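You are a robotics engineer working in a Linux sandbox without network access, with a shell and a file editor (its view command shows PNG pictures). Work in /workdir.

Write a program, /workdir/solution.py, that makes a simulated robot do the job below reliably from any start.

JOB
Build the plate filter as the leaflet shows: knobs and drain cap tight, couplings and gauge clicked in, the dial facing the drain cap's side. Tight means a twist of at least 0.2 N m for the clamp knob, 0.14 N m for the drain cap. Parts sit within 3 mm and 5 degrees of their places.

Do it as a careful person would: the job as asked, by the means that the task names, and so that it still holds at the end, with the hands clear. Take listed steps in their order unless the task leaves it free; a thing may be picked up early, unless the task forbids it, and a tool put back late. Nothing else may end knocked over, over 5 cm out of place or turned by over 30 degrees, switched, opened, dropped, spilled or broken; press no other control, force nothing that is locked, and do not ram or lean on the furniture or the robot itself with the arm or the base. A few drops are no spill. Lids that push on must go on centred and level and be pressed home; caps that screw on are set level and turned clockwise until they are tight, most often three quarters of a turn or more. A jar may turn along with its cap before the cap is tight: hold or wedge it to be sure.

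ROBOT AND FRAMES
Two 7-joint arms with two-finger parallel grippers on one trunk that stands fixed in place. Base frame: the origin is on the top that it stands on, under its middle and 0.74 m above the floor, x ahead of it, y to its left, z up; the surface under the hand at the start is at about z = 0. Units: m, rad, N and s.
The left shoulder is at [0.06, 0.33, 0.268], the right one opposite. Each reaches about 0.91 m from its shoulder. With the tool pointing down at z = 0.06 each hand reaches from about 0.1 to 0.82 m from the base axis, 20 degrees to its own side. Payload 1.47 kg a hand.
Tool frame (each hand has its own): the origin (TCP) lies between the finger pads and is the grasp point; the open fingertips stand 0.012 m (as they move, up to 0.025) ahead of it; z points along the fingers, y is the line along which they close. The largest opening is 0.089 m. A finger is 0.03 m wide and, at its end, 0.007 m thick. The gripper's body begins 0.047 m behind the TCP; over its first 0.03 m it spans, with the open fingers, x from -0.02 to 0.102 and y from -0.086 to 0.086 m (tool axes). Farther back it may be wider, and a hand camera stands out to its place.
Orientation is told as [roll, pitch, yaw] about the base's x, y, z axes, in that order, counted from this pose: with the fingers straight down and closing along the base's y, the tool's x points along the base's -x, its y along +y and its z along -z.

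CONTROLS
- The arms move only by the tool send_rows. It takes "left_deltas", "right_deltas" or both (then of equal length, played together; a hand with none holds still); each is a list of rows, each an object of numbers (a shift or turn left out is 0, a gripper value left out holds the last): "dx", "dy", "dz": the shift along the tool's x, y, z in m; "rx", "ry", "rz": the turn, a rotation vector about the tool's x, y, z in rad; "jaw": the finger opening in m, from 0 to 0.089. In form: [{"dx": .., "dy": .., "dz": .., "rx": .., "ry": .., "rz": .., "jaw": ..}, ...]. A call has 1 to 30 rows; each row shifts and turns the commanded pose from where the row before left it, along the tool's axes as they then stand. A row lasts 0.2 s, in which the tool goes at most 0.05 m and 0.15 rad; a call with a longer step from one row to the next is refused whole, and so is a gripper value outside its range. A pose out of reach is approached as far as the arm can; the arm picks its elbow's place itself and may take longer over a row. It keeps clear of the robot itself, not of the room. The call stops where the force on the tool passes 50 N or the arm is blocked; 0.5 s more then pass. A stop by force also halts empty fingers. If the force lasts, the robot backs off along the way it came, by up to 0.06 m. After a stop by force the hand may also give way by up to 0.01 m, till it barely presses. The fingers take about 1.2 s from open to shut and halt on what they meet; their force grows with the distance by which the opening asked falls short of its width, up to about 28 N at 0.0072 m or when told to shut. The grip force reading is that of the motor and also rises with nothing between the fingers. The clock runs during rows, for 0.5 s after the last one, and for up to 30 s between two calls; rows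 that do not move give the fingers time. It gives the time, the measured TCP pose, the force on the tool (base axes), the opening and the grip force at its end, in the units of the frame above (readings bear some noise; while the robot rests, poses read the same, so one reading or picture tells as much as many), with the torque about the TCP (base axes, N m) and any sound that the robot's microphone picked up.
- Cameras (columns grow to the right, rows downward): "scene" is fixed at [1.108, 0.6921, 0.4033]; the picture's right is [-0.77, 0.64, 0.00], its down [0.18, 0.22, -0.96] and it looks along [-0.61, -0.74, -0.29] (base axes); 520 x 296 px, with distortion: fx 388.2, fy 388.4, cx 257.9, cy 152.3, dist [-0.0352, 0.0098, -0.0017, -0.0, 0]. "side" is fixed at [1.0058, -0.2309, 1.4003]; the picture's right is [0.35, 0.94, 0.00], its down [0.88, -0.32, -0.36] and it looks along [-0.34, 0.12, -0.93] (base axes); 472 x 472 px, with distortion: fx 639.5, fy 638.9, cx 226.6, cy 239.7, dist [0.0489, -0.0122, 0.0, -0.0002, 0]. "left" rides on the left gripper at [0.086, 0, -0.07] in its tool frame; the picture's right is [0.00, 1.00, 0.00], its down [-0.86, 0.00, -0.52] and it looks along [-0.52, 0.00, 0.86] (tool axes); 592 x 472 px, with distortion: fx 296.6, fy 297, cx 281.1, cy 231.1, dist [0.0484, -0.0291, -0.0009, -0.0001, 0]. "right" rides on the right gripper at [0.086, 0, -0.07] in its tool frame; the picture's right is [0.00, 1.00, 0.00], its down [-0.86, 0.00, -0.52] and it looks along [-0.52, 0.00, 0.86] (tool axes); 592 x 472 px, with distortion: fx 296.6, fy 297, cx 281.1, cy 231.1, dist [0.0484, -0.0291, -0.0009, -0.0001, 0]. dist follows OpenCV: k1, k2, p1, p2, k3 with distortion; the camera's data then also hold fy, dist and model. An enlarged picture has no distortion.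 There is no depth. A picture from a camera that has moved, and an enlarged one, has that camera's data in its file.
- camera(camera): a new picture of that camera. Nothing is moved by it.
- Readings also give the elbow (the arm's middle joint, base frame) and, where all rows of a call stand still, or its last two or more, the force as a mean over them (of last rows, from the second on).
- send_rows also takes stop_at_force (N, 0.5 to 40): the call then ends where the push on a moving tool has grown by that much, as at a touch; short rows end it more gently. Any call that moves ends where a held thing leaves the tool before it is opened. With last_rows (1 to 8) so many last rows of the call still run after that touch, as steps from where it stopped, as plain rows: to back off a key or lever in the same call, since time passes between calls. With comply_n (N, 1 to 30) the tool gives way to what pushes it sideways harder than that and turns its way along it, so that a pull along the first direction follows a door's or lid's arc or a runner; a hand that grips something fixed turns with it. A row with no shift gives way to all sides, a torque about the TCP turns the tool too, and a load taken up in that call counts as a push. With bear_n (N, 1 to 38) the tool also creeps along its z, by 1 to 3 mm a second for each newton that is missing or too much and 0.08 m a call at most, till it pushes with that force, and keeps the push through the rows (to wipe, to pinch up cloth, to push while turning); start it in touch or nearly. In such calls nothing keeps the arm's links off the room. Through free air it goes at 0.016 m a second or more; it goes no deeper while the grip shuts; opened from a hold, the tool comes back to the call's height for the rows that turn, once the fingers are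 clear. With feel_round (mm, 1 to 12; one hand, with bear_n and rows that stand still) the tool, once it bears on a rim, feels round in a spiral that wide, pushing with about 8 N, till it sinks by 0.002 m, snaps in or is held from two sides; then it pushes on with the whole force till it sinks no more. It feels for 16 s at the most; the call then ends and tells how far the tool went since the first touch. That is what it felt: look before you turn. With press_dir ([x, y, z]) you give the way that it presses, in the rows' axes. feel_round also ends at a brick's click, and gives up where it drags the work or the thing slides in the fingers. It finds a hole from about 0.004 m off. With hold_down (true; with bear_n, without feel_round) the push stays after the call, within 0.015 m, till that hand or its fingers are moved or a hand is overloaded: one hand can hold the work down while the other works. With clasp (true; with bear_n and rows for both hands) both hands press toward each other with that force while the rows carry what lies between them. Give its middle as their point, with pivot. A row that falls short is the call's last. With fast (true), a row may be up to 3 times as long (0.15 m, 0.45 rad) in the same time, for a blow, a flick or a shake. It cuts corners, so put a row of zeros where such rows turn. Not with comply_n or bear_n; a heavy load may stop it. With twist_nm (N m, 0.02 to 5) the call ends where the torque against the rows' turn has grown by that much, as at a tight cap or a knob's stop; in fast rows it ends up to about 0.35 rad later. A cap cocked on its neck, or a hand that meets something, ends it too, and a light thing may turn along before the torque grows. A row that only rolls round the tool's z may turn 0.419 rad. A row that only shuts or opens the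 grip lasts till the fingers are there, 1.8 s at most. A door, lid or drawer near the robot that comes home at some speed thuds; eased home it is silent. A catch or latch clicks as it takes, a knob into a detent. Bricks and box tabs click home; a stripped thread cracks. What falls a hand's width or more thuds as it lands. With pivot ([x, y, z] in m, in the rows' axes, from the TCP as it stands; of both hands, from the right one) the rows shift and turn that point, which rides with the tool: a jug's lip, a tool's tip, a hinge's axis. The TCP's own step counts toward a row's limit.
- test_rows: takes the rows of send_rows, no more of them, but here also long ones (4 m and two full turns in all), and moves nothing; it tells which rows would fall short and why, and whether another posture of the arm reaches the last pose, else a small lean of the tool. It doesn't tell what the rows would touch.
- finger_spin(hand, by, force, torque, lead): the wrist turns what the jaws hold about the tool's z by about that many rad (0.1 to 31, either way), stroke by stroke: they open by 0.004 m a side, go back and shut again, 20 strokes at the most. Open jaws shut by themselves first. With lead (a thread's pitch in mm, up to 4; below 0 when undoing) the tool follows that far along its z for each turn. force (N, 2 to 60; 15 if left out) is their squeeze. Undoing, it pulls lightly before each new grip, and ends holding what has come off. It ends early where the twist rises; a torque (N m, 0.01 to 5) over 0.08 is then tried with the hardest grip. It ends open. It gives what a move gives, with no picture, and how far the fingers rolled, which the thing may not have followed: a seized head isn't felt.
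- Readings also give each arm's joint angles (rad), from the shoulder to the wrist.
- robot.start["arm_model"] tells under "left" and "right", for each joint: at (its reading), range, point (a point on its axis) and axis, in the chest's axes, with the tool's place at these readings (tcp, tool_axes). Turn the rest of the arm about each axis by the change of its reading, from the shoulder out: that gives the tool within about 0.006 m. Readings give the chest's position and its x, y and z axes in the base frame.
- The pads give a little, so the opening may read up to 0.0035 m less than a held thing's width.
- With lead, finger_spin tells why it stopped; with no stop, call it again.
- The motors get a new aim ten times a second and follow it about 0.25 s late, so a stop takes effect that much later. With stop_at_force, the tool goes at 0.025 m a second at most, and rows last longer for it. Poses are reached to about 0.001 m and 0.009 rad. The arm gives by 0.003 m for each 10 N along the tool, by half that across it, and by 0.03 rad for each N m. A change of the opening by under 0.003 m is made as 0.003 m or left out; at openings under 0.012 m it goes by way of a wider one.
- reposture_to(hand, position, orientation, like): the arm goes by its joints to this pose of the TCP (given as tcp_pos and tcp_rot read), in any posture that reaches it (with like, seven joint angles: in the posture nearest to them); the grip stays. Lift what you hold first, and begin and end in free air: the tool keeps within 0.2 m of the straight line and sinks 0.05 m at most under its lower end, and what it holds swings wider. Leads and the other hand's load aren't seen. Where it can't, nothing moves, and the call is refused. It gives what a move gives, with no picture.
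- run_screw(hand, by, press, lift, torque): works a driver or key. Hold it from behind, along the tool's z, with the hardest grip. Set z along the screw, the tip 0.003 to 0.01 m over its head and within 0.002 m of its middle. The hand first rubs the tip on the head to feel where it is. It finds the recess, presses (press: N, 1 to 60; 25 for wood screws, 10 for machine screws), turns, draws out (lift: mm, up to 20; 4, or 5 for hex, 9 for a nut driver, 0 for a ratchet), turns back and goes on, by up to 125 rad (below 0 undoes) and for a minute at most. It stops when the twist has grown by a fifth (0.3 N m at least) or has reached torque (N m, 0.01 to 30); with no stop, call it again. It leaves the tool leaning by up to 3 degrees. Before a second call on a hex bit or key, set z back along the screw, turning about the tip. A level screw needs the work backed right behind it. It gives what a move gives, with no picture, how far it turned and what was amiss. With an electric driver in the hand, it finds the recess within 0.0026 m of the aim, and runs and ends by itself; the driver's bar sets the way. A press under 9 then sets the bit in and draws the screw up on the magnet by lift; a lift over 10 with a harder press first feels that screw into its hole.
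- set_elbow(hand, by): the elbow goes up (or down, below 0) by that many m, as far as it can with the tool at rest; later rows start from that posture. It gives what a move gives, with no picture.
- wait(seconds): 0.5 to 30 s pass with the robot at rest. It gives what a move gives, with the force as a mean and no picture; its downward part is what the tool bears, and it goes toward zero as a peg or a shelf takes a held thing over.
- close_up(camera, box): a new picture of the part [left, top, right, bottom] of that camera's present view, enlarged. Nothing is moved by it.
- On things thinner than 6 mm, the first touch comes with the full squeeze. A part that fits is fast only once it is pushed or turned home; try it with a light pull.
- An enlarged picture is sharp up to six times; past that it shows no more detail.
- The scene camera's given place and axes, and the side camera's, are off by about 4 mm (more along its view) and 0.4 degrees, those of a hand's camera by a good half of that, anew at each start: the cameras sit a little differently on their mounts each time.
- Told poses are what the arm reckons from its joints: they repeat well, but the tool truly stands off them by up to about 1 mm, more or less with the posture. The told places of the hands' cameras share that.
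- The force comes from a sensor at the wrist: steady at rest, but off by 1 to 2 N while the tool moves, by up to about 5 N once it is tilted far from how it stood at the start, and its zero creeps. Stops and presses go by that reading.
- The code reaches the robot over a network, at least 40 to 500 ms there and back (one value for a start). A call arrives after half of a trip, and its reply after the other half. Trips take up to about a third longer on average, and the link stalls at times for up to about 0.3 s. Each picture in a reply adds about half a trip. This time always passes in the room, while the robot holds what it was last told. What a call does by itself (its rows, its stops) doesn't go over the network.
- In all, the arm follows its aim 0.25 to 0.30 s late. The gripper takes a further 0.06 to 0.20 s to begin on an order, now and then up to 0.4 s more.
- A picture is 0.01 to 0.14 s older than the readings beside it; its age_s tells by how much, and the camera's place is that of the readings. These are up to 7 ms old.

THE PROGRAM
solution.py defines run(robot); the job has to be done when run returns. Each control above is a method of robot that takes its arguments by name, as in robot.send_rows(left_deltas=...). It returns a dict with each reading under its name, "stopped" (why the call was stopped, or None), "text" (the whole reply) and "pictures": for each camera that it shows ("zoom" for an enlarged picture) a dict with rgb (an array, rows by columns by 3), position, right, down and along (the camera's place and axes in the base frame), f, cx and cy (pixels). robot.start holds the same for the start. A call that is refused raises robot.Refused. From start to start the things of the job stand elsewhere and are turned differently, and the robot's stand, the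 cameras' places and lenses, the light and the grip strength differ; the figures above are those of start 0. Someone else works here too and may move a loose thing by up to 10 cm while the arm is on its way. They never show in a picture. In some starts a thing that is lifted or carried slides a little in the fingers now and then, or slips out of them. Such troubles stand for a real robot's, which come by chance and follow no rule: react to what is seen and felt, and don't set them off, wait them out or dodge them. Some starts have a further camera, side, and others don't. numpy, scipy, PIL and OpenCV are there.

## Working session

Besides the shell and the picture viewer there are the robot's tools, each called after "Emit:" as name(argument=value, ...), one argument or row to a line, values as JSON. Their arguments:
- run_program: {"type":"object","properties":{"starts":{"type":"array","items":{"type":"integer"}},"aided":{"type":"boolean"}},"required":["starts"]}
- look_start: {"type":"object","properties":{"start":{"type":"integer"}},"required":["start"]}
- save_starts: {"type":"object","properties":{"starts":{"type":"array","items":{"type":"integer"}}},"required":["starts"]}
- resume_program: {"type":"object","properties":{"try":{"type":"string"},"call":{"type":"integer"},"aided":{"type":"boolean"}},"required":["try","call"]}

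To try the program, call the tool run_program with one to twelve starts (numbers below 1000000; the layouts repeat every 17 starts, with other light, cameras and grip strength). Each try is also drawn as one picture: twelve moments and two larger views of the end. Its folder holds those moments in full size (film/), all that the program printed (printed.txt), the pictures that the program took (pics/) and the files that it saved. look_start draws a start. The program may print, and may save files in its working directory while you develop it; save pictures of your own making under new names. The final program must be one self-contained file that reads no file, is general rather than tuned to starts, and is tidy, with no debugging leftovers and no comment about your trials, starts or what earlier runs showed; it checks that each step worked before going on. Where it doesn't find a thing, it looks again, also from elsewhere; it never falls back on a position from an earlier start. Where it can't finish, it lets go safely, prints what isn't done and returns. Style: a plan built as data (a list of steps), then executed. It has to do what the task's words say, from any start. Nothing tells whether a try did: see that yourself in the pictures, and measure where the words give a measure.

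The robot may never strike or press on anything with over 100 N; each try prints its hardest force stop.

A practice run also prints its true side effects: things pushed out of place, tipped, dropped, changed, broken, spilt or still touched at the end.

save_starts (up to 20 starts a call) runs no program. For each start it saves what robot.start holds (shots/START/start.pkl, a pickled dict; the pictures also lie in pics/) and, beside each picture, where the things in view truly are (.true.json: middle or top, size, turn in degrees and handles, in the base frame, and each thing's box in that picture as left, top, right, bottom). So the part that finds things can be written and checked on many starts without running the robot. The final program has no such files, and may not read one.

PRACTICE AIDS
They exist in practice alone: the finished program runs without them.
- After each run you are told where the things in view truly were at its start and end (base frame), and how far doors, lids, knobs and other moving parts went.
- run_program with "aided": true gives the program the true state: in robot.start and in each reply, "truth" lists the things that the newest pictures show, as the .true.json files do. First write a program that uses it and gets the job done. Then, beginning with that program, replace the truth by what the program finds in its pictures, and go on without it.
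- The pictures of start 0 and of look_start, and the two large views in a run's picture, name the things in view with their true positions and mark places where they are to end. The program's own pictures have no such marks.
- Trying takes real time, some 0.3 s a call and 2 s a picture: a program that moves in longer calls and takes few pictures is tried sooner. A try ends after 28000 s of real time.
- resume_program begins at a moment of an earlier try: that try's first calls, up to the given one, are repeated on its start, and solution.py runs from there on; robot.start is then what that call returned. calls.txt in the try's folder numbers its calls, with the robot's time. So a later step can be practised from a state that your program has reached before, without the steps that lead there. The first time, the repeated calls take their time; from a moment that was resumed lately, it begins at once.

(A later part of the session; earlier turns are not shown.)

```bash
cd /workdir && sed -n 400,860p solution.py
```

```text
    def on_level(self, pixels, height):
        """Where the rays of these pixels meet a level plane."""
        q = (np.asarray(pixels, float) - self.centre) / self.f
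        rays = np.concatenate([q, np.ones_like(q[..., :1])], axis=-1) @ self.camera[:3, :3].T
        return self.eye + rays * ((height - self.eye[2]) / np.minimum(rays[..., 2:], -1e-3))

    def shows(self, points):
        """Which points lie in the picture, hidden neither by a finger nor by a known thing."""
        pixels, _ = self.project(points)
        seen = np.all((pixels > 3) & (pixels < np.array(self.rgb.shape[1::-1]) - 4), axis=1)
        to_tool = inverse(self.tool)
        eye = apply(to_tool, self.eye)
        rays = apply(to_tool, points) - eye + 1e-9
        for middle, half in finger_boxes(self.opening + 2 * MM):
            half = half + (MM, 0, MM)
            a, b = (middle - half - eye) / rays, (middle + half - eye) / rays
            near, far = np.minimum(a, b).max(axis=1), np.maximum(a, b).min(axis=1)
            seen &= ~((near < far) & (near < 1))
        for shape, pose in self.in_the_way:
            q, e = apply(inverse(pose), points), apply(inverse(pose), self.eye)
            way = unit(e - q)
            nearest = np.maximum(np.sum((shape.middle - q) * way, axis=1), 0)
            close = seen & (np.linalg.norm(q + way * nearest[:, None] - shape.middle, axis=1) < shape.reach)
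            steps = np.maximum(nearest[close, None] + np.arange(-shape.reach, shape.reach, 4 * MM), 2.5 * MM)
            seen[close] = np.all(shape.distance(q[close, None] + way[close, None] * steps[..., None]) > 0.3 * MM, axis=1)
        return seen

    def sample(self, image, pixels):
        pixels = pixels.astype(np.float32)
        return cv2.remap(image, pixels[..., 0], pixels[..., 1], cv2.INTER_LINEAR, borderMode=cv2.BORDER_REPLICATE)


class EdgeMatch:
    """A shape's visible edge points in one view, each with the picture's edges found across it."""

    PEAKS = 5

    def __init__(self, shape, pose, view, reach):
        self.view = view
        eye = apply(inverse(pose), view.eye)
        points, tangents = shape.edges_from(eye)
        keep = view.shows(apply(pose, points))
        keep[keep] = ~shape.hides(points[keep], eye)
        self.points = points[keep]
        self.count = len(self.points)
        if not self.count:
            return
        pixels, depth = view.project(apply(pose, self.points))
        along = unit(view.project(apply(pose, self.points + 1e-4 * tangents[keep]))[0] - pixels)
        self.normals = along[:, ::-1] * (1, -1)
        self.pixel_size = depth / view.f
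        half = int(np.clip(reach / np.median(self.pixel_size), 5, 70))
        across = pixels[:, None] + np.arange(-half, half + 1)[None, :, None] * self.normals[:, None]
        profile = sum(view.sample(view.tones, across + k * along[:, None]) for k in (-2, -1, 0, 1, 2)) / 5
        slope = np.linalg.norm(profile[:, 2:] - profile[:, :-2], axis=2) / 2
        a, b, c = slope[:, :-2], slope[:, 1:-1], slope[:, 2:]
        peaks = np.where((b >= a) & (b > c), b, 0)
        best = np.argsort(-peaks, axis=1)[:, :self.PEAKS]
        a, b, c, peaks = (np.take_along_axis(m, best, 1) for m in (a, b, c, peaks))
        offsets = best + 2 - half + np.clip((a - c) / np.minimum(2 * (a - 2 * b + c), -1e-6), -0.5, 0.5)
        self.found = np.sum(pixels * self.normals, axis=1)[:, None] + offsets
        self.strength = peaks ** 2 / (peaks ** 2 + 0.25 ** 2) * (0.6 + 0.4 * peaks / (peaks.max(1, keepdims=True) + 1e-6))

    def pull(self, pose, scale):
        """Per point: how far off the picture's edge is (m), how sure that is, and the way it is measured."""
        world = apply(pose, self.points)
        pixels, _ = self.view.project(world)
        gaps = (self.found - np.sum(pixels * self.normals, axis=1)[:, None]) * self.pixel_size[:, None]
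        scale = np.maximum(scale, 0.8 * self.pixel_size)[:, None]
        votes = self.strength * np.exp(-0.5 * (gaps / scale) ** 2)
        total = votes.sum(axis=1)
        slant = -np.sum(self.normals * (pixels - self.view.centre), axis=1) / self.view.f
        way = np.column_stack([self.normals, slant]) @ self.view.camera[:3, :3].T
        return np.sum(votes * gaps, axis=1) / (total + 1e-9), total / (total + 0.2), votes.max(axis=1), world, way


COARSE = (3 * MM, 1.6 * MM, 0.8 * MM, 0.4 * MM, 0.25 * MM)
FINE = COARSE[1:]


def fit(shape, pose, views, slack, scales=COARSE, axes=np.eye(3), calibrate=False):
    """Move a shape's pose till its edges lie on those of the pictures. Gives the pose and a score, 0 to 1.

    slack holds how far the first guess may be off: three shifts and three turns along the axes given.
    With calibrate, the views' common camera mounting is corrected as well.
    """
    slack = np.concatenate([slack, [4 * MM] * 3, [0.008] * 3] if calibrate else [slack])
    basis = np.kron(np.eye(len(slack) // 3), axes)
    prior, gone, score = basis @ np.diag(slack ** -2.0) @ basis.T, np.zeros(len(slack)), 0.0
    for scale in np.maximum(scales, shape.rough):
        matches = [m for m in (EdgeMatch(shape, pose, v, 3 * scale) for v in views) if m.count]
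        if sum(m.count for m in matches) < 15:
            return pose, 0.0
        for _ in range(5):
            middle = apply(pose, shape.middle)
            normal, push, support = prior, -prior @ gone, []
            for m in matches:
                gap, weight, vote, world, way = m.pull(pose, scale)
                J = [way, np.cross(world - middle, way)]
                if calibrate:
                    camera = m.view.camera[:3, :3]
                    J += [-way @ camera, -np.cross(world - m.view.eye, way) @ camera]
                J = np.hstack(J)
                weight = weight / (2.5 * scale) ** 2
                normal = normal + J.T @ (J * weight[:, None])
                push = push + J.T @ (gap * weight)
                support.append(vote)
            step = np.linalg.solve(normal, push)
            gone += step
            R = turn(step[3:6])
            pose = frame(R, middle + step[:3] - R @ middle) @ pose
            if calibrate:
                for view in views:
                    view.camera = view.camera @ frame(turn(step[9:]), step[6:9])
            score = float(np.concatenate(support).mean())
    return pose, score


# ---------------------------------------------------------------- searching pictures

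MAT_COLOUR = np.array([113.0, 145.0, 125.0])
PALETTE = (     # name, log(red / green), log(blue / green), green; with the mat brought to its own colour
    ("green", -0.25, -0.15, 145), ("green", -0.38, -0.2, 100), ("green", -0.32, -0.18, 55), ("green", -0.2, -0.12, 185),
    ("orange", 0.46, -0.68, 138), ("orange", 0.62, -1.0, 90), ("brown", 0.25, -0.35, 131),
    ("yellow", 0.12, -0.8, 190), ("yellow", 0.17, -1.2, 110), ("yellow", 0.1, -0.9, 70),
    ("red", 0.75, -0.05, 80), ("red", 1.2, 0.0, 40), ("blue", -0.4, 0.45, 110), ("blue", -0.7, 0.8, 55),
    ("white", 0, -0.04, 225), ("steel", 0, 0, 135), ("grey", 0, 0.02, 82), ("black", -0.03, 0, 40),
)
COLOUR_NAMES = np.array([entry[0] for entry in PALETTE])


def colour_features(rgb):
    log = np.log(np.asarray(rgb, np.float32) + 2)
    return np.stack([log[..., 0] - log[..., 1], log[..., 2] - log[..., 1], 0.3 * log[..., 1]], axis=-1)


def balanced(view):
    """The picture with its camera's colour cast taken out, and its own exposure if the mat shows in it."""
    rgb = cv2.GaussianBlur(view.rgb.astype(np.float32), (0, 0), 1.0) * view.gains
    sample = rgb[::4, ::4].reshape(-1, 3)
    mat = np.linalg.norm((colour_features(sample) - colour_features(MAT_COLOUR))[:, :2], axis=1) < 0.07
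    return rgb * (MAT_COLOUR[1] / np.percentile(sample[mat, 1], 60) if mat.mean() > 0.04 else 1)


def shade_mask(view):
    """Small spots that are much darker than a dark ground, as round a black thing on the bench top."""
    grey = cv2.GaussianBlur(view.rgb.mean(axis=2).astype(np.float32), (0, 0), 1.5)
    size = int(0.012 * view.f / view.eye[2]) | 1
    ground = cv2.morphologyEx(grey, cv2.MORPH_CLOSE, np.ones((size, size)))
    spots = ((grey < 0.72 * ground) & (colour_mask(view, DARK) > 0)).astype(np.uint8)
    return cv2.morphologyEx(spots, cv2.MORPH_CLOSE, np.ones((size, size)))


def colour_mask(view, names):
    if names == ("shade",):
        return shade_mask(view)
    if view.labels is None:
        centres = np.array([(r, b, 0.3 * np.log(g + 2)) for _, r, b, g in PALETTE], np.float32)
        view.labels = np.argmax(colour_features(balanced(view)) @ centres.T - 0.5 * np.sum(centres ** 2, axis=1), axis=-1)
    return np.isin(COLOUR_NAMES, names)[view.labels].astype(np.uint8)


def mat_gains(views, base):
    """Channel gains that bring the mat, as one camera sees it, to its own colour."""
    grid = np.array(list(itertools.product(range(MAT[0] + 9, MAT[1], 12), range(MAT[2] + 9, MAT[3], 12), [0])))
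    points = apply(base, grid * MM)
    colours = np.vstack([v.sample(v.rgb, v.project(points)[0][None])[0][v.shows(points)] for v in views]).astype(float)
    green = colours[:, 1] > 0.54 * (colours[:, 0] + colours[:, 2])
    return (MAT_COLOUR / np.median(colours[green] if green.sum() > 50 else colours, axis=0)).astype(np.float32)


def patches(view, names, areas, height):
    """Where the patches of these colours lie, if their area (mm^2) suits."""
    mask = cv2.morphologyEx(colour_mask(view, names), cv2.MORPH_CLOSE, np.ones((3, 3)))
    _, _, stats, centres = cv2.connectedComponentsWithStats(mask)
    places = view.on_level(centres[1:], height)
    rays = places - view.eye
    depth = rays @ view.camera[:3, 2]
    area = stats[1:, cv2.CC_STAT_AREA] * (depth / view.f / MM) ** 2 * depth / np.abs(rays[:, 2])
    return places[(area > areas[0]) & (area < areas[1]) & view.shows(places)]


def edge_maps(view):
    """For eight directions: how clearly an edge runs across that direction near each pixel."""
    if view.maps is None:
        gx, gy = (cv2.Sobel(view.tones, cv2.CV_32F, *d, scale=1 / 8) for d in ((1, 0), (0, 1)))
        energy = [np.sum((gx * np.cos(a) + gy * np.sin(a)) ** 2, axis=2, dtype=np.float32) for a in np.arange(8) * np.pi / 8]
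        spread = max(0.8, 0.8 * MM * view.f / (view.eye[2] - 0.02))
        maps = [np.maximum(energy[k] - 3 * energy[k - 4], 0) for k in range(8)]
        view.maps = np.array([cv2.GaussianBlur(m / (m + 0.25 ** 2), (0, 0), spread) for m in maps])
    return view.maps


def sweep(shape, pose, views, shifts):
    """Score a shape at many shifts of a pose. Gives the best score and its pose."""
    total, count = np.zeros(len(shifts)), 0
    middle = apply(pose, shape.middle)
    for view in views:
        eye = apply(inverse(pose), view.eye)
        points, tangents = (a[::2] for a in shape.edges_from(eye))
        keep = ~shape.hides(points, eye)
        pixels = view.project(apply(pose, points[keep]))[0]
        along = view.project(apply(pose, points[keep] + 1e-4 * tangents[keep]))[0] - pixels
        direction = np.round(np.arctan2(-along[:, 0], along[:, 1]) / (np.pi / 8)).astype(int) % 8
        moves = view.project(middle + shifts)[0] - view.project(middle)[0]
        maps = edge_maps(view)
        u, v = (np.clip(np.rint(pixels[:, k] + moves[:, k, None]).astype(np.int32), 0, maps.shape[2 - k] - 1) for k in (0, 1))
        total += maps[direction, v, u].sum(axis=1)
        count += len(pixels)
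    best = np.argmax(total)
    return total[best] / max(count, 1), shifted(pose, shifts[best])


def shift_grid(reach, heights, step=2 * MM):
    run = np.arange(-reach, reach + step / 2, step)
    return np.array(list(itertools.product(run, run, heights)))


def rests(kind):
    """The ways that a kind of part can lie on a level top, as rotations."""
    upright, lying, over = np.eye(3), turn(Y * np.pi / 2), turn(Y * np.pi)
    leaning = turn(Y * np.radians(76))
    ways = {"plate": [(upright, 24, np.pi)], "head": [(upright, 24, np.pi)], "pad": [(upright, 1, 0)],
            "knob": [(upright, 4, np.pi / 3), (leaning @ turn(Z * np.pi / 6), 18, 2 * np.pi), (over, 4, np.pi / 3)],
            "cap": [(upright, 1, 0), (lying, 9, np.pi)],
            "coupling": [(lying, 24, 2 * np.pi)], "gauge": [(lying, 30, 2 * np.pi)]}[kind.family]
    return [turn(Z * yaw) @ R for R, count, whole in ways for yaw in spread(count, whole)]


def resting(kind, R, place, level):
    """The pose of a part that is turned by R and rests on a level, its coloured stretch over place."""
    _, foot, top = kind.painted
    pose = frame(R, place - R @ Z * (foot + top) / 2 * MM)
    return shifted(pose, Z * (level - apply(pose, kind.shape.skin)[:, 2].min()))


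def colour_share(kind, pose, views, colours=None, stretch=None):
    """How much of a stretch of the part's axis has the colours in the pictures."""
    radius, foot, top = stretch or kind.painted
    ring = circle(radius)[::2]
    points = apply(pose, np.array([(x, y, h) for x, y in ring for h in (foot, top)]) * MM)
    shares = []
    for view in views:
        if view.shows(points).mean() > 0.6:
            area = np.zeros(view.rgb.shape[:2], np.uint8)
            cv2.fillConvexPoly(area, cv2.convexHull(np.rint(view.project(points)[0]).astype(np.int32)), 1)
            shares.append(colour_mask(view, colours or kind.colours)[area > 0].mean())
    return float(np.mean(shares)) if shares else 0.0


def right_way_round(kind, pose, views):
    """The gauge's outline is the same from the front and the back: tell them by the face that shows."""
    if kind.family != "gauge":
        return pose
    dial, votes = pose @ SIDEWAYS, 0.0
    for view in views:
        facing = unit(view.eye - dial[:3, 3]) @ dial[:3, 2]
        face = shifted(dial, dial[:3, 2] * np.sign(facing) * 9 * MM)
        if abs(facing) > 0.4 and view.shows(face[None, :3, 3]).all():
            votes += facing * (colour_share(kind, face, [view], LIGHT, (13, -0.5, 0.5)) - 0.5)
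    return spun(pose, np.pi) if votes < 0 else pose


LOOSE = np.array([5 * MM] * 3 + [0.15, 0.15, 0.2])


def measure(kind, guess, views, scales=COARSE, slack=LOOSE):
    """A Part fitted to the pictures from a guess at its pose, scored by its edges and its colour."""
    pose, score = fit(kind.shape, guess, views, slack, scales)
    colour_hidden = kind.family == "gauge" and abs(pose[2, 2]) > 0.8
    share = 1.0 if colour_hidden else colour_share(kind, pose, views) / 0.6
    return Part(kind, right_way_round(kind, pose, views), score * min(1.0, share))


def polished(part, views):
    """The best fit close about a part's pose: a shadow or a highlight may have drawn the first one aside."""
    for _ in range(2):
        about = frame(p=part.middle)
        guesses = [raised(part.pose, side * 3 * MM) for side in (-1, 1)]
        guesses += [spun(about, side * 0.13) @ inverse(about) @ part.pose for side in (-1, 1) if part.kind.family != "pad"]
        guesses += [spun(part.pose, side * 0.4) for side in (-1, 1) if part.kind.family == "gauge"]
        best = max((measure(part.kind, guess, views, FINE) for guess in guesses), key=lambda p: p.score)
        if best.score < part.score + 0.02:
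            break
        part = best
    return part


def levelled(pose, error=0.035):
    """A pose that is upright but for the error of measuring, made quite upright."""
    return frame(swing(pose[:3, 2], Z) @ pose[:3, :3], pose[:3, 3]) if angle_between(pose[:3, 2], Z) < error else pose


def recognise(kind, place, views, level, reach):
    """The best fit of a kind of part about a place, as a Part."""
    views = [v for v in views if v.shows(place + 0.012 * np.array([X, Y, -X, -Y])).sum() >= 3]
    views = sorted(views, key=lambda v: np.linalg.norm(v.project(place)[0] - np.array(v.rgb.shape[1::-1]) / 2))[:3]
    if not views:
        return Part(kind, frame(p=place))
    shifts = shift_grid(reach, np.array([-8, -2, 3, 8]) * MM if len(views) > 1 else [0])
    guesses = sorted((sweep(kind.shape, resting(kind, R, place, level), views, shifts) for R in rests(kind)), key=lambda g: -g[0])
    part = max((measure(kind, guess, views, COARSE[1:4]) for _, guess in guesses[:4]), key=lambda p: p.score)
    return polished(part, views) if 0.3 < part.score < 0.7 else part


def overlap(a, b):
    """Whether two parts would take up the same room."""
    return any(p.kind.shape.distance(apply(inverse(p.pose), q.middle)) < 5 * MM for p, q in ((a, b), (b, a)))


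def find_parts(views, kinds, base, leaflet, known, least):
    """Search the pictures for loose parts of these kinds, best first, leaving out what is known."""
    level, found = base[2, 3], []
    for kind in kinds:
        places = [(p, floor) for floor in (level, level + BASE_TOP * MM) for names in kind.cues for v in views
                  for p in patches(v, names, kind.blob, floor + 0.012)]
        tried = []
        for place, floor in places:
            x, y, _ = apply(inverse(base), place) / MM
            in_the_air = floor > level and BASE.distance(np.array([x, y, 10]) * MM) > 0
            off_bench = not (MAT[0] - 150 < x < MAT[1] + 55 and MAT[2] - 70 < y < MAT[3] + 80)
            behind = leaflet is not None and np.all(np.abs(apply(inverse(leaflet), place)[:2] + (0.2, 0)) < (0.2, 0.215))
            on_port = kind.family == "coupling" and np.hypot(x - PORT_X, abs(y) - PORT_SPAN) < 16
            if in_the_air or off_bench or behind or on_port or any(flat_distance(place, p) < 0.008 for p in tried):
                continue
            if any(p.score > 0.6 and p.kind.shape.distance(apply(inverse(p.pose), place)) < 2 * MM
                   for p in (*known, *found) if kind.family != "head" or p.kind.family != "plate" or p in known):
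                continue
            tried.append(place)
            part = recognise(kind, place, views, floor, 0.02 if kind.family in ("head", "knob") else 0.012)
            if part.score > least and BASE.distance(apply(inverse(base), part.middle)) > 2 * MM:
                found.append(part)
    chosen = []
    for part in sorted(found, key=lambda p: -p.score):
        if not any(overlap(part, other) for other in (*known, *chosen)):
            chosen.append(part)
    return chosen


def find_base(views):
    """The base's pose and its score, from a red and a blue patch that lie as far apart as its ports."""
    best = (None, 0.0)
    height = (MAT_THICKNESS + PORT_TOP - 5) * MM
    for view in views:
        for red, blue in itertools.product(*(patches(view, (name,), (80, 1100), height) for name in ("red", "blue"))):
            if abs(np.linalg.norm(blue - red) - 2 * PORT_SPAN * MM) < 0.012:
                R = axes_from(Z, blue - red)
                guess = frame(R, (red + blue) / 2 - R @ (PORT_X, 0, PORT_TOP - 5) * MM)
                trial = fit(BASE, guess, [view], np.array([5 * MM, 5 * MM, 2 * MM, 0.003, 0.003, 0.05]), COARSE[:3])
                best = max(best, trial, key=lambda t: t[1])
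    return best


def find_leaflet(views, base):
    """The place of the leaflet's lower edge: light within the board's border, dark outside it. None if unseen."""
    along, up = np.linspace(-200, 200, 17), np.array([15, 40, 70, 100])
    within = [(0, y, 7) for y in along] + [(0, side * 204, h) for side in (-1, 1) for h in up]
    within = apply(LEAFLET_LEAN, np.array(within) * MM)
    around = np.array([(7, y, 0) for y in along] + [(x, side * 217, 0) for side in (-1, 1) for x in (0, -8, -16, -24)]) * MM
    points, signs = np.vstack([within, around]), np.repeat([1.0, -1.0], len(within))
    shifts = np.array(list(itertools.product(np.arange(-330, -125, 4), np.arange(-200, 201, 8), [-MAT_THICKNESS]))) * MM
    light = [cv2.morphologyEx(colour_mask(v, LIGHT), cv2.MORPH_CLOSE, np.ones((7, 7))) for v in views]
    best = (None, 0.45)
    for yaw in np.radians(np.arange(-24, 25, 1.5)):
        world = apply(base, (points @ turn(Z * yaw).T)[None] + shifts[:, None])
        votes, looks = np.zeros(world.shape[:2]), np.zeros(world.shape[:2])
        for view, mask in zip(views, light):
            u, v = np.rint(view.project(world)[0]).astype(int).transpose(2, 0, 1)
            seen = (u >= 0) & (u < mask.shape[1]) & (v >= 0) & (v < mask.shape[0])
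            votes[seen] += mask[v[seen], u[seen]] - 0.5
            looks += seen
        score = np.mean(2 * signs * votes / np.maximum(looks, 1), axis=1)
        if score.max() > best[1]:
            best = (base @ frame(turn(Z * yaw), shifts[np.argmax(score)]), score.max())
    return best[0]


# ---------------------------------------------------------------- an arm's links

WRIST, WRIST_OFFSET = np.array([0.0, 0.0, -0.247]), 0.076
UPPER_ARM, FOREARM, ELBOW_KINK = 0.2977, 0.3512, 0.177
HOUSING = np.array([(share * 0.075 * (1 - t), 0.2 * t) for t in np.linspace(0, 1, 9) for share in (0, 0.5, 1)])      # inward, upward
HOUSING_RADIUS, THIRD_ANGLES = 0.07, np.linspace(-1.35, 0.75, 8)


class Linkage:
    """Foresees an arm's postures, to keep its shoulder off the leaflet's upper edge, which stands close before it."""

    def __init__(self, start, side):
        self.sign = 1 if side == "left" else -1
        self.model = {name: np.array(values) for name, values in start["arm_model"][side].items()}
        self.chest = np.array(start["chest position"])
        self.shoulder, axes = self.chest + self.model["point"][0], self.model["axis"]
        self.swing_sign, self.roll_sign = np.sign([axes[0, 2], axes[6] @ self.model["tool_axes"][2]])
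        self.edge = np.array([self.shoulder + 0.11 * heading(-self.sign * a) for a in np.linspace(0, 1.1, 9)])     # till it is seen

    def tool_at(self, joints):
        """The tool's pose at these joint angles, and how it shifts and turns with each of them."""
        model, T, points, axes = self.model, frame(p=self.chest), [], []
        for point, axis, R in zip(model["point"], model["axis"], turn(model["axis"] * (joints - model["at"])[:, None])):
            points.append(apply(T, point))
            axes.append(T[:3, :3] @ axis)
            T = T @ frame(R, point - R @ point)
        tool = T @ frame(model["tool_axes"].T, model["tcp"])
        return tool, np.hstack([np.cross(axes, tool[:3, 3] - points), axes]).T

    def follow(self, joints, poses):
        """The postures in which rows lead through these poses: the joints take the least step each time."""
        postures = []
        for pose in poses:
            for _ in range(2):
                tool, slopes = self.tool_at(joints)
                miss = np.r_[pose[:3, 3] - tool[:3, 3], rotvec_of(pose[:3, :3] @ tool[:3, :3].T)]
                joints = joints + np.clip(slopes.T @ np.linalg.solve(slopes @ slopes.T + 1e-5 * np.eye(6), miss), -0.5, 0.5)
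            postures.append(joints)
        return postures

    def swivels(self, joints, pose):
        """Postures near this one that hold the tool at the same pose."""
        for way in (1, -1):
            posture, step = joints, way * np.linalg.svd(self.tool_at(joints)[1])[2][-1]
            for _ in range(6):
                idle = np.linalg.svd(self.tool_at(posture)[1])[2][-1]
                step = idle * np.sign(idle @ step)
                posture, = self.follow(posture + 0.25 * step, [pose])
                yield posture

    def forearm(self, pose):
        """Roughly where the forearm ends at a pose of the tool, and the way it points."""
        wrist, along = apply(pose, WRIST), pose[:3, 2]
        way = wrist - self.shoulder
        for _ in range(2):
            end = wrist - WRIST_OFFSET * unit(way - along * (way @ along))
            span = end - self.shoulder
            bend = np.sqrt(max(0.33 ** 2 - span @ span / 4, 0.002))
            way = unit(0.55 * span - bend * unit(np.cross(span, np.cross(Z + 0.2 * self.sign * Y, span))))
        return end, way

    def shoulder_angles(self, end):
        """Several sets of angles of the first three joints with which the forearm ends at a point."""
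        x, y, z = end - self.shoulder
        stretch = np.sqrt(x * x + y * y + z * z)
        lift = ELBOW_KINK + np.arccos(np.clip((UPPER_ARM ** 2 + stretch ** 2 - FOREARM ** 2) / (2 * UPPER_ARM * stretch), -1, 1))
        aside = np.arcsin(np.clip(stretch * np.sin(lift) * np.sin(THIRD_ANGLES) / np.hypot(x, y), -1, 1))
        pitch = np.arctan2(np.hypot(x, y) * np.cos(aside), z) - np.arctan2(np.sin(lift) * np.cos(THIRD_ANGLES), np.cos(lift))
        return np.column_stack([self.swing_sign * np.arctan2(y, x) - aside, pitch, THIRD_ANGLES])

    def edge_gaps(self, postures):
        """The gap between the upper arm and the leaflet's edge in each of these postures."""
        swung, pitch = self.swing_sign * postures[:, 0], postures[:, 1]
        inward = self.sign * np.column_stack([np.sin(swung), -np.cos(swung), 0 * swung])
        upward = np.column_stack([np.cos(swung) * np.sin(pitch), np.sin(swung) * np.sin(pitch), np.cos(pitch)])
        points = self.shoulder + HOUSING @ np.stack([inward, upward], axis=1)
        return cdist(points.reshape(-1, 3), self.edge).reshape(len(postures), -1).min(axis=1) - HOUSING_RADIUS

    def unease(self, postures):
        """For each posture, about 1 if the upper arm nears the leaflet, the elbow hangs to one side or a joint nears its stop."""
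        postures = np.array(postures)
        low, high = self.model["range"][:postures.shape[1]].T
        room = np.minimum(postures - low, high - postures).min(axis=1)
        hang = np.abs(np.sin(postures[:, 1]) * np.sin(postures[:, 2]))
```

```bash
cd /workdir && sed -n 860,1300p solution.py
```

```text
        hang = np.abs(np.sin(postures[:, 1]) * np.sin(postures[:, 2]))
        gap, twisted = self.edge_gaps(postures), np.abs(postures[:, 2] + 0.2)
        excess = [(0.026 - gap) / 0.011, (0.007 - gap) / 0.004, (hang - 0.15) / 0.3, twisted - 0.5, (0.25 - room) / 0.12]
        return np.sum(np.maximum(excess, 0) ** 2, axis=0)


# ---------------------------------------------------------------- an arm with its hand and camera

DOWN = np.diag([-1.0, 1.0, -1.0])
OPEN = 0.089
CAMERA = np.array([0.0857, 0.0, -0.0704])
MOUNT = frame(axes_from(np.array([-0.5171, 0, 0.8559]), -X - 0.6042 * Z), CAMERA)
SIGHT = unit(np.array([-0.34, 0.0, 0.94]))      # a line of sight that passes between and above the fingers
ROLL_LIMIT = 2.75
ROW_NAMES, ROW_SHIFT, ROW_TURN = ("dx", "dy", "dz", "rx", "ry", "rz"), 0.045, 0.135


class Trouble(Exception):
    """Something did not go as planned."""


class Hopeless(Trouble):
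    """Trying again would not help."""


class Astray(Trouble):
    """Something near the hand is not where it was thought to be."""


class Slipped(Astray):
    """A part has left the fingers."""


def trouble_with(action, *arguments):
    """Do something. Gives the trouble that it ran into, if any."""
    try:
        action(*arguments)
    except Trouble as trouble:
        return trouble
    return None


def tool_axes(yaw, lean=(0, 0, 0)):
    """The tool pointing down with its camera toward a heading, then leant by a rotation vector."""
    return turn(lean) @ turn(Z * (yaw + np.pi)) @ DOWN


def yaw_and_lean(R):
    upright = swing(R[:, 2], -Z)
    x = upright @ R[:, 0]
    return np.arctan2(x[1], x[0]), -rotvec_of(upright)


def looking_at(point, R, distance):
    """The tool's pose that has a point in the clear part of its camera's view."""
    return frame(R, point - R @ (CAMERA + SIGHT * distance))


def apart(a, b):
    """The distance and the angle between two poses."""
    step = inverse(a) @ b
    return np.linalg.norm(step[:3, 3]), np.linalg.norm(rotvec_of(step[:3, :3]))


def row_between(a, b):
    step = inverse(a) @ b
    return dict(zip(ROW_NAMES, map(float, (*step[:3, 3], *rotvec_of(step[:3, :3])))))


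class Arm(Linkage):
    def __init__(self, robot, side):
        super().__init__(robot.start, side)
        self.robot, self.side = robot, side
        self.mount_error, self.gains, self.lens = np.eye(4), 1.0, robot.start["pictures"][side]
        self.parking = frame(tool_axes(-self.sign * 0.6), (0.33, self.sign * 0.47, 0.37))
        self.load = None        # the Part in the fingers, with its pose in the tool's frame
        self.jaw, self.shunned, self.rested = OPEN, [], True
        self.read(robot.start)
        self.aim = self.pose

    def read(self, reply):
        def reading(name):
            return np.array(reply[f"{self.side}_{name}"], float)
        self.pose = frame(Rotation.from_euler("xyz", reading("tcp_rot")).as_matrix() @ DOWN, reading("tcp_pos"))
        self.force, self.twist, self.opening = reading("ft_force"), reading("ft_torque")[2], float(reading("width"))
        self.joints, self.elbow, self.reply = reading("joint angles"), reading("elbow"), reply
        self.roll = self.roll_sign * self.joints[6]
        x, y, _ = self.forearm(self.pose)[1] @ self.pose[:3, :3]
        self.roll_bias = self.roll + np.arctan2(y, x)

    def call(self, control, **arguments):
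        try:
            self.read(getattr(self.robot, control)(**arguments))
        except self.robot.Refused as refusal:
            raise Trouble(f"the {self.side} arm can't do that: {refusal}") from refusal
        self.aim, self.rested = self.pose, False

    def rest(self):
        """Let the arm come quite to rest."""
        if not self.rested:
            aim = self.aim
            self.call("wait", seconds=0.5)
            self.aim, self.rested = aim, True

    def send(self, rows, **options):
        """Play rows. Gives False if the call ended early."""
        self.call("send_rows", **{f"{self.side}_deltas": rows}, **options)
        self.jaw = rows[-1].get("jaw", self.jaw)
        if self.load and ("left the tool" in (self.reply["stopped"] or "") or self.opening < self.jaw + MM):
            raise Slipped(f"the {self.load.kind.name} slipped out of the fingers")
        return not self.reply["stopped"]

    def roll_at(self, pose, way=None):
        """The angle of the last joint at a pose; close to the present one, its reading is the guide."""
        x, y, _ = (self.forearm(pose)[1] if way is None else way) @ pose[:3, :3]
        close = np.linalg.norm(pose[:3, 3] - self.pose[:3, 3]) < 0.17 and pose[:3, 2] @ self.pose[:3, 2] > 0.85
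        return wrapped(close * self.roll_bias - np.arctan2(y, x))

    def strain(self, pose):
        """How awkward a pose is for this arm: about 1 near a limit, infinite beyond it."""
        lean = np.arccos(np.clip(-pose[2, 2], -1, 1))
        if lean > 1.36:
            return np.inf
        end, way = self.forearm(pose)
        stretch, roll, straight = np.linalg.norm(end - self.shoulder), abs(self.roll_at(pose, way)), way @ pose[:3, 2]
        if not 0.2 < stretch < 0.638 or roll > 2.9 or straight > 0.97:
            return np.inf
        unease = self.unease(self.shoulder_angles(end)).min()
        if unease > 20:
            return np.inf
        excess = np.maximum([(stretch - 0.56) / 0.07, (roll - 2.1) / 0.6, (straight - 0.8) / 0.13], 0)
        failures = sum(np.all(np.less(apart(pose, other), (0.03, 0.2))) for other in self.shunned)
        return float(excess @ excess + 0.3 * lean ** 2 + 0.2 * stretch + unease + failures)

    def between(self, a, b, shift, angle):
        """Poses from a to b in steps of at most this size; the hand turns the way round that its wrist allows."""
        (yaw_a, lean_a), (yaw_b, lean_b) = yaw_and_lean(a[:3, :3]), yaw_and_lean(b[:3, :3])
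        spin, way = yaw_b - yaw_a, b[:3, 3] - a[:3, 3]
        near = np.linalg.norm(way[:2]) < 0.1 and apart(a, b)[1] < 0.3
        wanted = 0.0 if near else self.roll_at(a) - self.roll_at(b)
        spin += 2 * np.pi * np.round((wanted - spin) / (2 * np.pi))
        turned = np.hypot(spin, 1.4 * np.linalg.norm(lean_b - lean_a))
        count = int(np.ceil(max(np.linalg.norm(way) / shift, turned / angle, 1e-3)))
        return [frame(tool_axes(yaw_a + t * spin, lean_a + t * (lean_b - lean_a)), a[:3, 3] + t * way)
                for t in np.arange(1, count + 1) / count]

    def path(self, stops, shift, angle, pause=0):
        """The poses of a way through these stops, resting at each corner for so many rows."""
        poses = [self.aim]
        for stop in stops:
            if max(apart(poses[-1], stop)) > 1e-5:
                poses += [poses[-1]] * pause * (len(poses) > 1) + self.between(poses[-1], stop, shift, angle)
        return poses

    def can_follow(self, stops):
        """Whether the robot says that it reaches all along these stops."""
        paths = (self.path(stops, 1.0, angle) for angle in (0.4, 0.6, 0.9, 1.4, 2.5))
        poses = next(path for path in paths if len(path) <= 31)
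        rows = [row_between(a, b) for a, b in itertools.pairwise(poses)]
        try:
            return not rows or "fall short" not in self.robot.test_rows(**{f"{self.side}_deltas": rows})["text"]
        except self.robot.Refused:
            return False

    def play(self, poses, jaw=None, **options):
        rows = [row_between(a, b) | ({} if jaw is None else {"jaw": float(jaw)}) for a, b in itertools.pairwise(poses)]
        if through := self.send(rows, **options):
            self.expect(poses[-1])
        return through

    def move(self, *stops, jaw=None, shift=ROW_SHIFT, **options):
        """Go through these poses. Gives False if a force ended the move early."""
        poses = self.path(stops, shift, ROW_TURN)
        return all(self.play(poses[k:k + 31], jaw, **options) for k in range(0, len(poses) - 1, 30))

    def roam(self, stops, jaw=None, then=()):
        """Go through these poses in short legs, each in a posture that suits it; the last also suits the poses to follow."""
        poses = self.path(stops, ROW_SHIFT, ROW_TURN, pause=1)
        while len(poses) > 1:
            leg = list(itertools.takewhile(
                lambda pose: angle_between(pose[:3, 2], poses[0][:3, 2]) < 0.5 and apart(pose, poses[0])[1] < 1.7, poses[:31]))
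            poses = poses[len(leg) - 1:]
            if self.swivel_for(leg[::-2][::-1] + list(then if len(poses) == 1 else ())):
                plumb = list(itertools.takewhile(lambda pose: np.allclose(pose[:2], leg[0][:2]), leg[:-1]))
                leg = leg[len(plumb) - 1:]
                self.move(leg[0])
            if not self.play(leg, jaw):
                return False
        return True

    def expect(self, pose):
        """Note that the arm was told to hold this pose, unless it stays away from it even when given time."""
        def arrived():
            return np.all(np.less(apart(pose, self.pose), (1.7 * MM, 0.02)))
        if not arrived():
            self.rest()
        if arrived():
            self.aim = pose

    def is_at(self, pose):
        return np.all(np.less(apart(self.pose, pose), (5 * MM, 0.05)))

    def parked(self):
        return apart(self.pose, self.parking)[0] < 0.03

    def settle(self, pose, finely=False):
        """Trim away what the arm misses a pose by; finely, by the place that the camera tells."""
        for _ in range(3):
            if np.all(np.less(apart(pose, self.pose), (0.3 * MM, 0.006) if finely else (0.8 * MM, 0.008))):
                break
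            self.aim = self.pose
            self.move(pose)
            if finely:
                self.look(pose[:3, 3], 0.05)

    def reposture(self, pose, like=None):
        """Go by the joints, into the posture nearest to the one given or else into an easy one."""
        if like is None:
            choices = self.shoulder_angles(self.forearm(pose)[0])
            like = (*choices[np.argmin(self.unease(choices))], 1.9, 0, 1.3, self.roll_sign * self.roll_at(pose))
        self.call("reposture_to", hand=self.side, position=pose[:3, 3].tolist(), like=[float(q) for q in like],
                  orientation=Rotation.from_matrix(pose[:3, :3] @ DOWN).as_euler("xyz").tolist())
        self.expect(pose)

    def swivel_for(self, poses):
        """If rows through these poses would make the posture uneasy, go up and swivel the elbow. Gives whether it did."""
        def cost(posture):
            unease = self.unease(self.follow(posture, poses))
            return unease.max() + unease[-1]
        as_it_is = cost(self.joints)
        lifts = (raised(self.aim, max(height - self.aim[2, 3], 0)) for height in (0.26, 0.22, 0.18))
        high = next((pose for pose in lifts if as_it_is > 0.8 and self.strain(pose) < 3), None)
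        if high is None:
            return False
        lifted = self.follow(self.joints, [self.aim, *self.between(self.aim, high, 0.06, 1)])[-1]
        least, best = min(((cost(q) + 0.5 * self.unease([q, (q + lifted) / 2]).max() + 0.1 * np.linalg.norm(q - lifted), q)
                           for q in self.swivels(lifted, high)), key=lambda choice: choice[0])
        if least > as_it_is - 0.4:
            return False
        self.move(high)
        trouble_with(self.reposture, high, best)
        return True

    def set_jaw(self, opening):
        aim = self.aim
        self.send([{"jaw": float(np.clip(opening, 0, OPEN))}])
        self.aim = aim

    def carried(self, tool):
        """The load, if any, as a shape with its pose when the tool is at this pose."""
        return [(self.load.kind.shape, tool @ self.load.pose)] if self.load else []

    def height_over(self, pose):
        return self.pose[2, 3] - pose[2, 3]

    def picture(self, box):
        """An enlarged picture, taken at rest. Its camera's place tells the hand's pose more finely than the readings do."""
        self.rest()
        for _ in range(3):
            zoom = self.robot.close_up(camera=self.side, box=[int(v) for v in box])["pictures"]["zoom"]
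            before, self.pose = self.pose, camera_pose(zoom) @ inverse(MOUNT)
            if apart(before, self.pose)[0] < 1.5 * MM:
                break
        return View(zoom, self.mount_error, self.pose, self.opening, self.gains)

    def look(self, point, radius):
        """An enlarged picture of a ball round a point."""
        lens, size = self.lens, np.array(self.lens["rgb"].shape[1::-1])
        *across, depth = apply(inverse(self.pose @ MOUNT), point)
        depth = max(depth, 0.02)
        middle = lens["f"] * np.array(across) / depth + (lens["cx"], lens["cy"])
        half = np.clip(lens["f"] * radius / depth, size[1] / 12, size[1] / 2) * size / size[1]
        middle = np.clip(middle, half, size - half)
        return self.picture([*(middle - half), *(middle + half)])

    def panorama(self):
        """Two enlarged pictures that together show all that lies above the fingers."""
        height, width = self.lens["rgb"].shape[:2]
        return [self.picture([left, 0, left + 0.575 * width, 0.575 * height]) for left in (0, 0.425 * width)]


# ---------------------------------------------------------------- keeping the hand clear

BODY = [(np.add(lo, hi) / 2 * MM, np.subtract(hi, lo) / 2 * MM) for lo, hi in (
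    ((-30, -53, -90), (30, 53, -45)), ((-43, -53, -165), (43, 53, -88)), ((-65, -21, -124), (-30, 21, -79)),
    ((68, -18, -108), (111, 18, -60)), ((52, -18, -125), (75, 18, -92)), ((30, -18, -165), (100, 18, -105)))]
CORNERS = np.array(list(itertools.product((-1, 1), repeat=3)))
TIP_EDGES = np.array(list(itertools.product(np.linspace(-1, 1, 9), (-1, 1), (0.5, 1))))


class Clutter:
    """Everything that a hand might meet, as shapes with their poses."""

    def __init__(self, things):
        self.things = [(shape, inverse(pose)) for shape, pose in things]
        self.middles = np.array([apply(pose, shape.middle) for shape, pose in things])
        self.reaches = np.array([[shape.reach] for shape, _ in things])
        self.cloud = np.asfortranarray(np.vstack([apply(pose, shape.skin) for shape, pose in things]))

    def distance(self, points, within=0.03):
        """How far each point is from the nearest thing, up to a limit."""
        d = np.full(len(points), within)
        for (shape, to_shape), close in zip(self.things, cdist(self.middles, points) < self.reaches + within):
            if close.any():
                d[close] = np.minimum(d[close], shape.distance(apply(to_shape, points[close])))
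        return d

    def gaps(self, arm, tool, opening, load=None):
        """The least gap that the hand and wrist leave at a pose, and the gap to the things' edges alone."""
        boxes = finger_boxes(opening) + BODY
        if load is not None:
            skin = apply(load.pose, load.kind.shape.skin)
            boxes.append(((skin.max(0) + skin.min(0)) / 2, (skin.max(0) - skin.min(0)) / 2))
        cloud = tool[:3, :3].T @ (self.cloud.T - tool[:3, 3:])
        cloud = cloud[:, (np.abs(cloud[0] - 0.02) < 0.115) & (np.abs(cloud[1]) < 0.115) & (np.abs(cloud[2] + 0.04) < 0.15)]
        to_edges = 0.03
        for middle, half in boxes if cloud.size else ():
            out = [np.abs(cloud[k] - middle[k]) - half[k] for k in range(3)]
            outside = np.sqrt(sum(np.maximum(each, 0) ** 2 for each in out))
            to_edges = min(to_edges, (outside + np.minimum(np.maximum.reduce(out), 0)).min())
        if to_edges < 0:
            return to_edges, to_edges
        probes = np.vstack([m + h * CORNERS for m, h in boxes] + [m + h * TIP_EDGES for m, h in boxes[:2]])
        end, way = arm.forearm(tool)
        balls = np.array([apply(tool, (0, 0, -0.19)), apply(tool, WRIST), end, end - 0.09 * way, end - 0.18 * way])
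        to_wrist = (self.distance(balls, 0.12) - (0.055, 0.065, 0.08, 0.075, 0.07)).min()
        return min(to_edges, to_wrist, self.distance(apply(tool, probes)).min()), to_edges

    def in_sight(self, point, eye):
        ray = point + unit(eye - point) * np.arange(0.02, np.linalg.norm(eye - point), 0.005)[:, None]
        return self.distance(ray).min() > 0.004


# ---------------------------------------------------------------- ways to hold a part

@dataclass(eq=False)
class Grip:
    tool: np.ndarray      # the tool's pose in the part's frame
    width: float
    cost: float


def grip(width, height, depth=0.0, lean=0.0, slide=0.0, camera=0.0, cost=0.0):
    """A grip (mm, degrees) with the fingertips reaching by depth past a height on the axis, the hand leant toward x."""
    R = tool_axes(np.radians(camera), Y * np.radians(lean))
    tips = Z * height + R[:, 2] * depth + R[:, 0] * slide
    return Grip(frame(R, tips * MM - R[:, 2] * fingertip(width * MM)), width * MM, cost)


def grips(width, heights, leans=(0,), depths=(0,), slides=(0,), cameras=(0,), cost=0.0):
    """Every blend of these choices; the earlier entries of each list are the better ones."""
    choices = itertools.product(*map(enumerate, (heights, leans, depths, slides, cameras)))
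    return [grip(width, height, depth, lean, slide, camera, cost + 0.7 * h + 0.15 * i + 0.35 * j + 0.15 * k + 0.2 * n)
            for (h, height), (i, lean), (j, depth), (k, slide), (n, camera) in choices]


GRIPS = {       # with which a part can be put in its place
    "plate": grips(56, (1, 2.2, 4, 6, 7.8), cameras=(90,))
    + grips(56, (1, 2.2, 4, 7.8), slides=(0, 9, -9), cameras=(101, 79, 112, 68), cost=1.2),
    "head": grips(56, (2, 4, 7, 9.5), cameras=(90,)) + grips(56, (4, 9.5), slides=(0, 9, -9), cameras=(105, 75), cost=1.8),
    "pad": grips(46, (0, 1.4)) + grips(46, (2.6, 3.8), cost=2)
    + grips(46, (2.7,), (18, 28), slides=(-11.5,), cost=2.1) + grips(46, (2.7,), (18, 28), slides=(11.5,), cameras=(180,), cost=2.1),
    "knob": grips(27.5, (16, 21)),
    "cap": grips(25.7, (4, 8)) + grips(25.7, (7,), (15, 25), cameras=(0, 180), cost=0.6),
    "coupling": grips(20, (22,), (60, 52), (2.5, 1.2), (0, -3, -6), (180,))
    + grips(20, (22,), (68, 75), (2.5, 1.2), (4.5, 2.5), (180,), cost=0.15)
    + grips(20, (22,), (45, 38), (2.5, 1.2), (6, 9), cost=0.8),
    "gauge": grips(40, (54,), (50, 60, 42, 70), (3, 1, -1.5), (8, 4))
    + grips(40, (54,), (62, 69, 75), (3, 1, -1.5), (-7, -3), (180,)),
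}
BOTH_WAYS, ENDWISE = (0, 180), (90, 270)
SPARE_GRIPS = {     # with which it can only be laid down elsewhere, or another way up
    "knob": grips(28.5, (24.5,), (45, 60, 90, 120, 135), (8, 5, 2), (0,), BOTH_WAYS, 1)
    + grips(28.5, (24.5,), (90,), (5, 2), (9, -9), BOTH_WAYS, 1.5) + grips(16.8, (3,), (90,), (4, 1), (0,), BOTH_WAYS, 1.5)
    + grips(30, (15,), (90,), (4, 0, -3), (0, 8, -8), ENDWISE, 1.5) + grips(28.5, (28,), (180,), cost=1),
    "cap": grips(25.7, (12,), (30, 38), (2, 0.8), (2.6,), cost=1) + grips(25.7, (12,), (30, 38), (2, 0.8), (-2.6,), (180,), 1)
    + grips(25.7, (9,), (60, 90, 120), (3,), (0,), BOTH_WAYS, 1) + grips(17, (8.5,), (90,), (3, -3), (0,), ENDWISE, 1.5),
    "coupling": grips(20, (21,), (90, 105, 120), (5, 2.5, 0.6), (0, 7, -7), BOTH_WAYS)
    + grips(49, (24.5,), (90,), (4, 1), (0, 8, -8), ENDWISE, 1.5),
    "gauge": grips(40, (54,), (90, 105, 120), (5, 1.5, -2.5), (0, 7, -7), BOTH_WAYS)
    + grips(40, (54,), (90,), (4, -2.5), (0,), (28, -28, 152, 208), 0.5) + grips(74, (37,), (90,), (4, 1), (0,), ENDWISE, 2),
}
WAISTS = {      # widths and heights at which a part that lies in a tight corner can be pinched
    "coupling": ((20, 21), (10, 7), (9.5, 39)), "gauge": ((15.6, 25), (10, 7)), "knob": ((16.8, 6),), "cap": ((25.7, 9),)}
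SPINS = {"plate": spread(2), "head": spread(2), "pad": spread(24), "knob": spread(6), "cap": spread(24),
         "coupling": spread(18), "gauge": spread(2)}
ROUND = ("pad", "cap", "coupling")
LEAST_GAP, WIDE, NARROW = 0.6 * MM, 15 * MM, 7 * MM


def awkward_grips(family):
    """Many more ways to get a lying part out of a tight corner."""
    rolls = (0, 0.5, -0.5, 0.9, -0.9) if family == "gauge" else (0,)
    return [replace(g, tool=frame(turn(Z * angle)) @ g.tool) for angle in rolls for width, height in WAISTS.get(family, ())
            for g in grips(width, (height,), (90, 62, 118, 45, 135), (3.5, 0.3), (0, 11.5, -11.5), BOTH_WAYS, 4 - 0.1 * width)]


@dataclass(eq=False)
class Hold:
    """A grip of an arm on a part at some pose, the part spun about its axis as its symmetry allows."""
    arm: Arm
    grip: Grip
    spin: float
    tool: np.ndarray
    opening: float
    cost: float


def best_hold(clutter, arm, grip, pose, spins, slacks, bias=None):
    """The easiest clear way for an arm to have this grip on a part at a pose, or None."""
    tools = [spun(pose, spin) @ grip.tool for spin in spins]
    costs = [arm.strain(tool) + (bias(spin) if bias else 0) for spin, tool in zip(spins, tools)]
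    best = None
    for k in np.argsort(costs):
        if costs[k] >= (best.cost - 0.05 if best else np.inf):
            break
        for tight, slack in enumerate(slacks):
            cost = costs[k] + 0.5 * tight
            for height, ample in ((0, 5 * MM), (0.015, 14 * MM), (0.04, 14 * MM)):
                gap, room = clutter.gaps(arm, raised(tools[k], height), grip.width + slack)
                cost += max(1 - room / ample, 0) ** 2
                if gap < LEAST_GAP or best and cost >= best.cost:
                    break
            else:
                best = Hold(arm, grip, spins[k], tools[k], grip.width + slack, cost)
    return best


def tilt_of(pose):
    return angle_between(pose[:3, 2], Z)


def squared_up(kind, pose):
    """A round part's pose, spun so that its x points as far up as it can."""
    if kind.family not in ROUND:
        return pose
    up = Z @ pose[:3, :3] + 0.02 * X @ pose[:3, :3]
    return spun(pose, np.arctan2(up[1], up[0]))


def spins_of(kind, pose):
```

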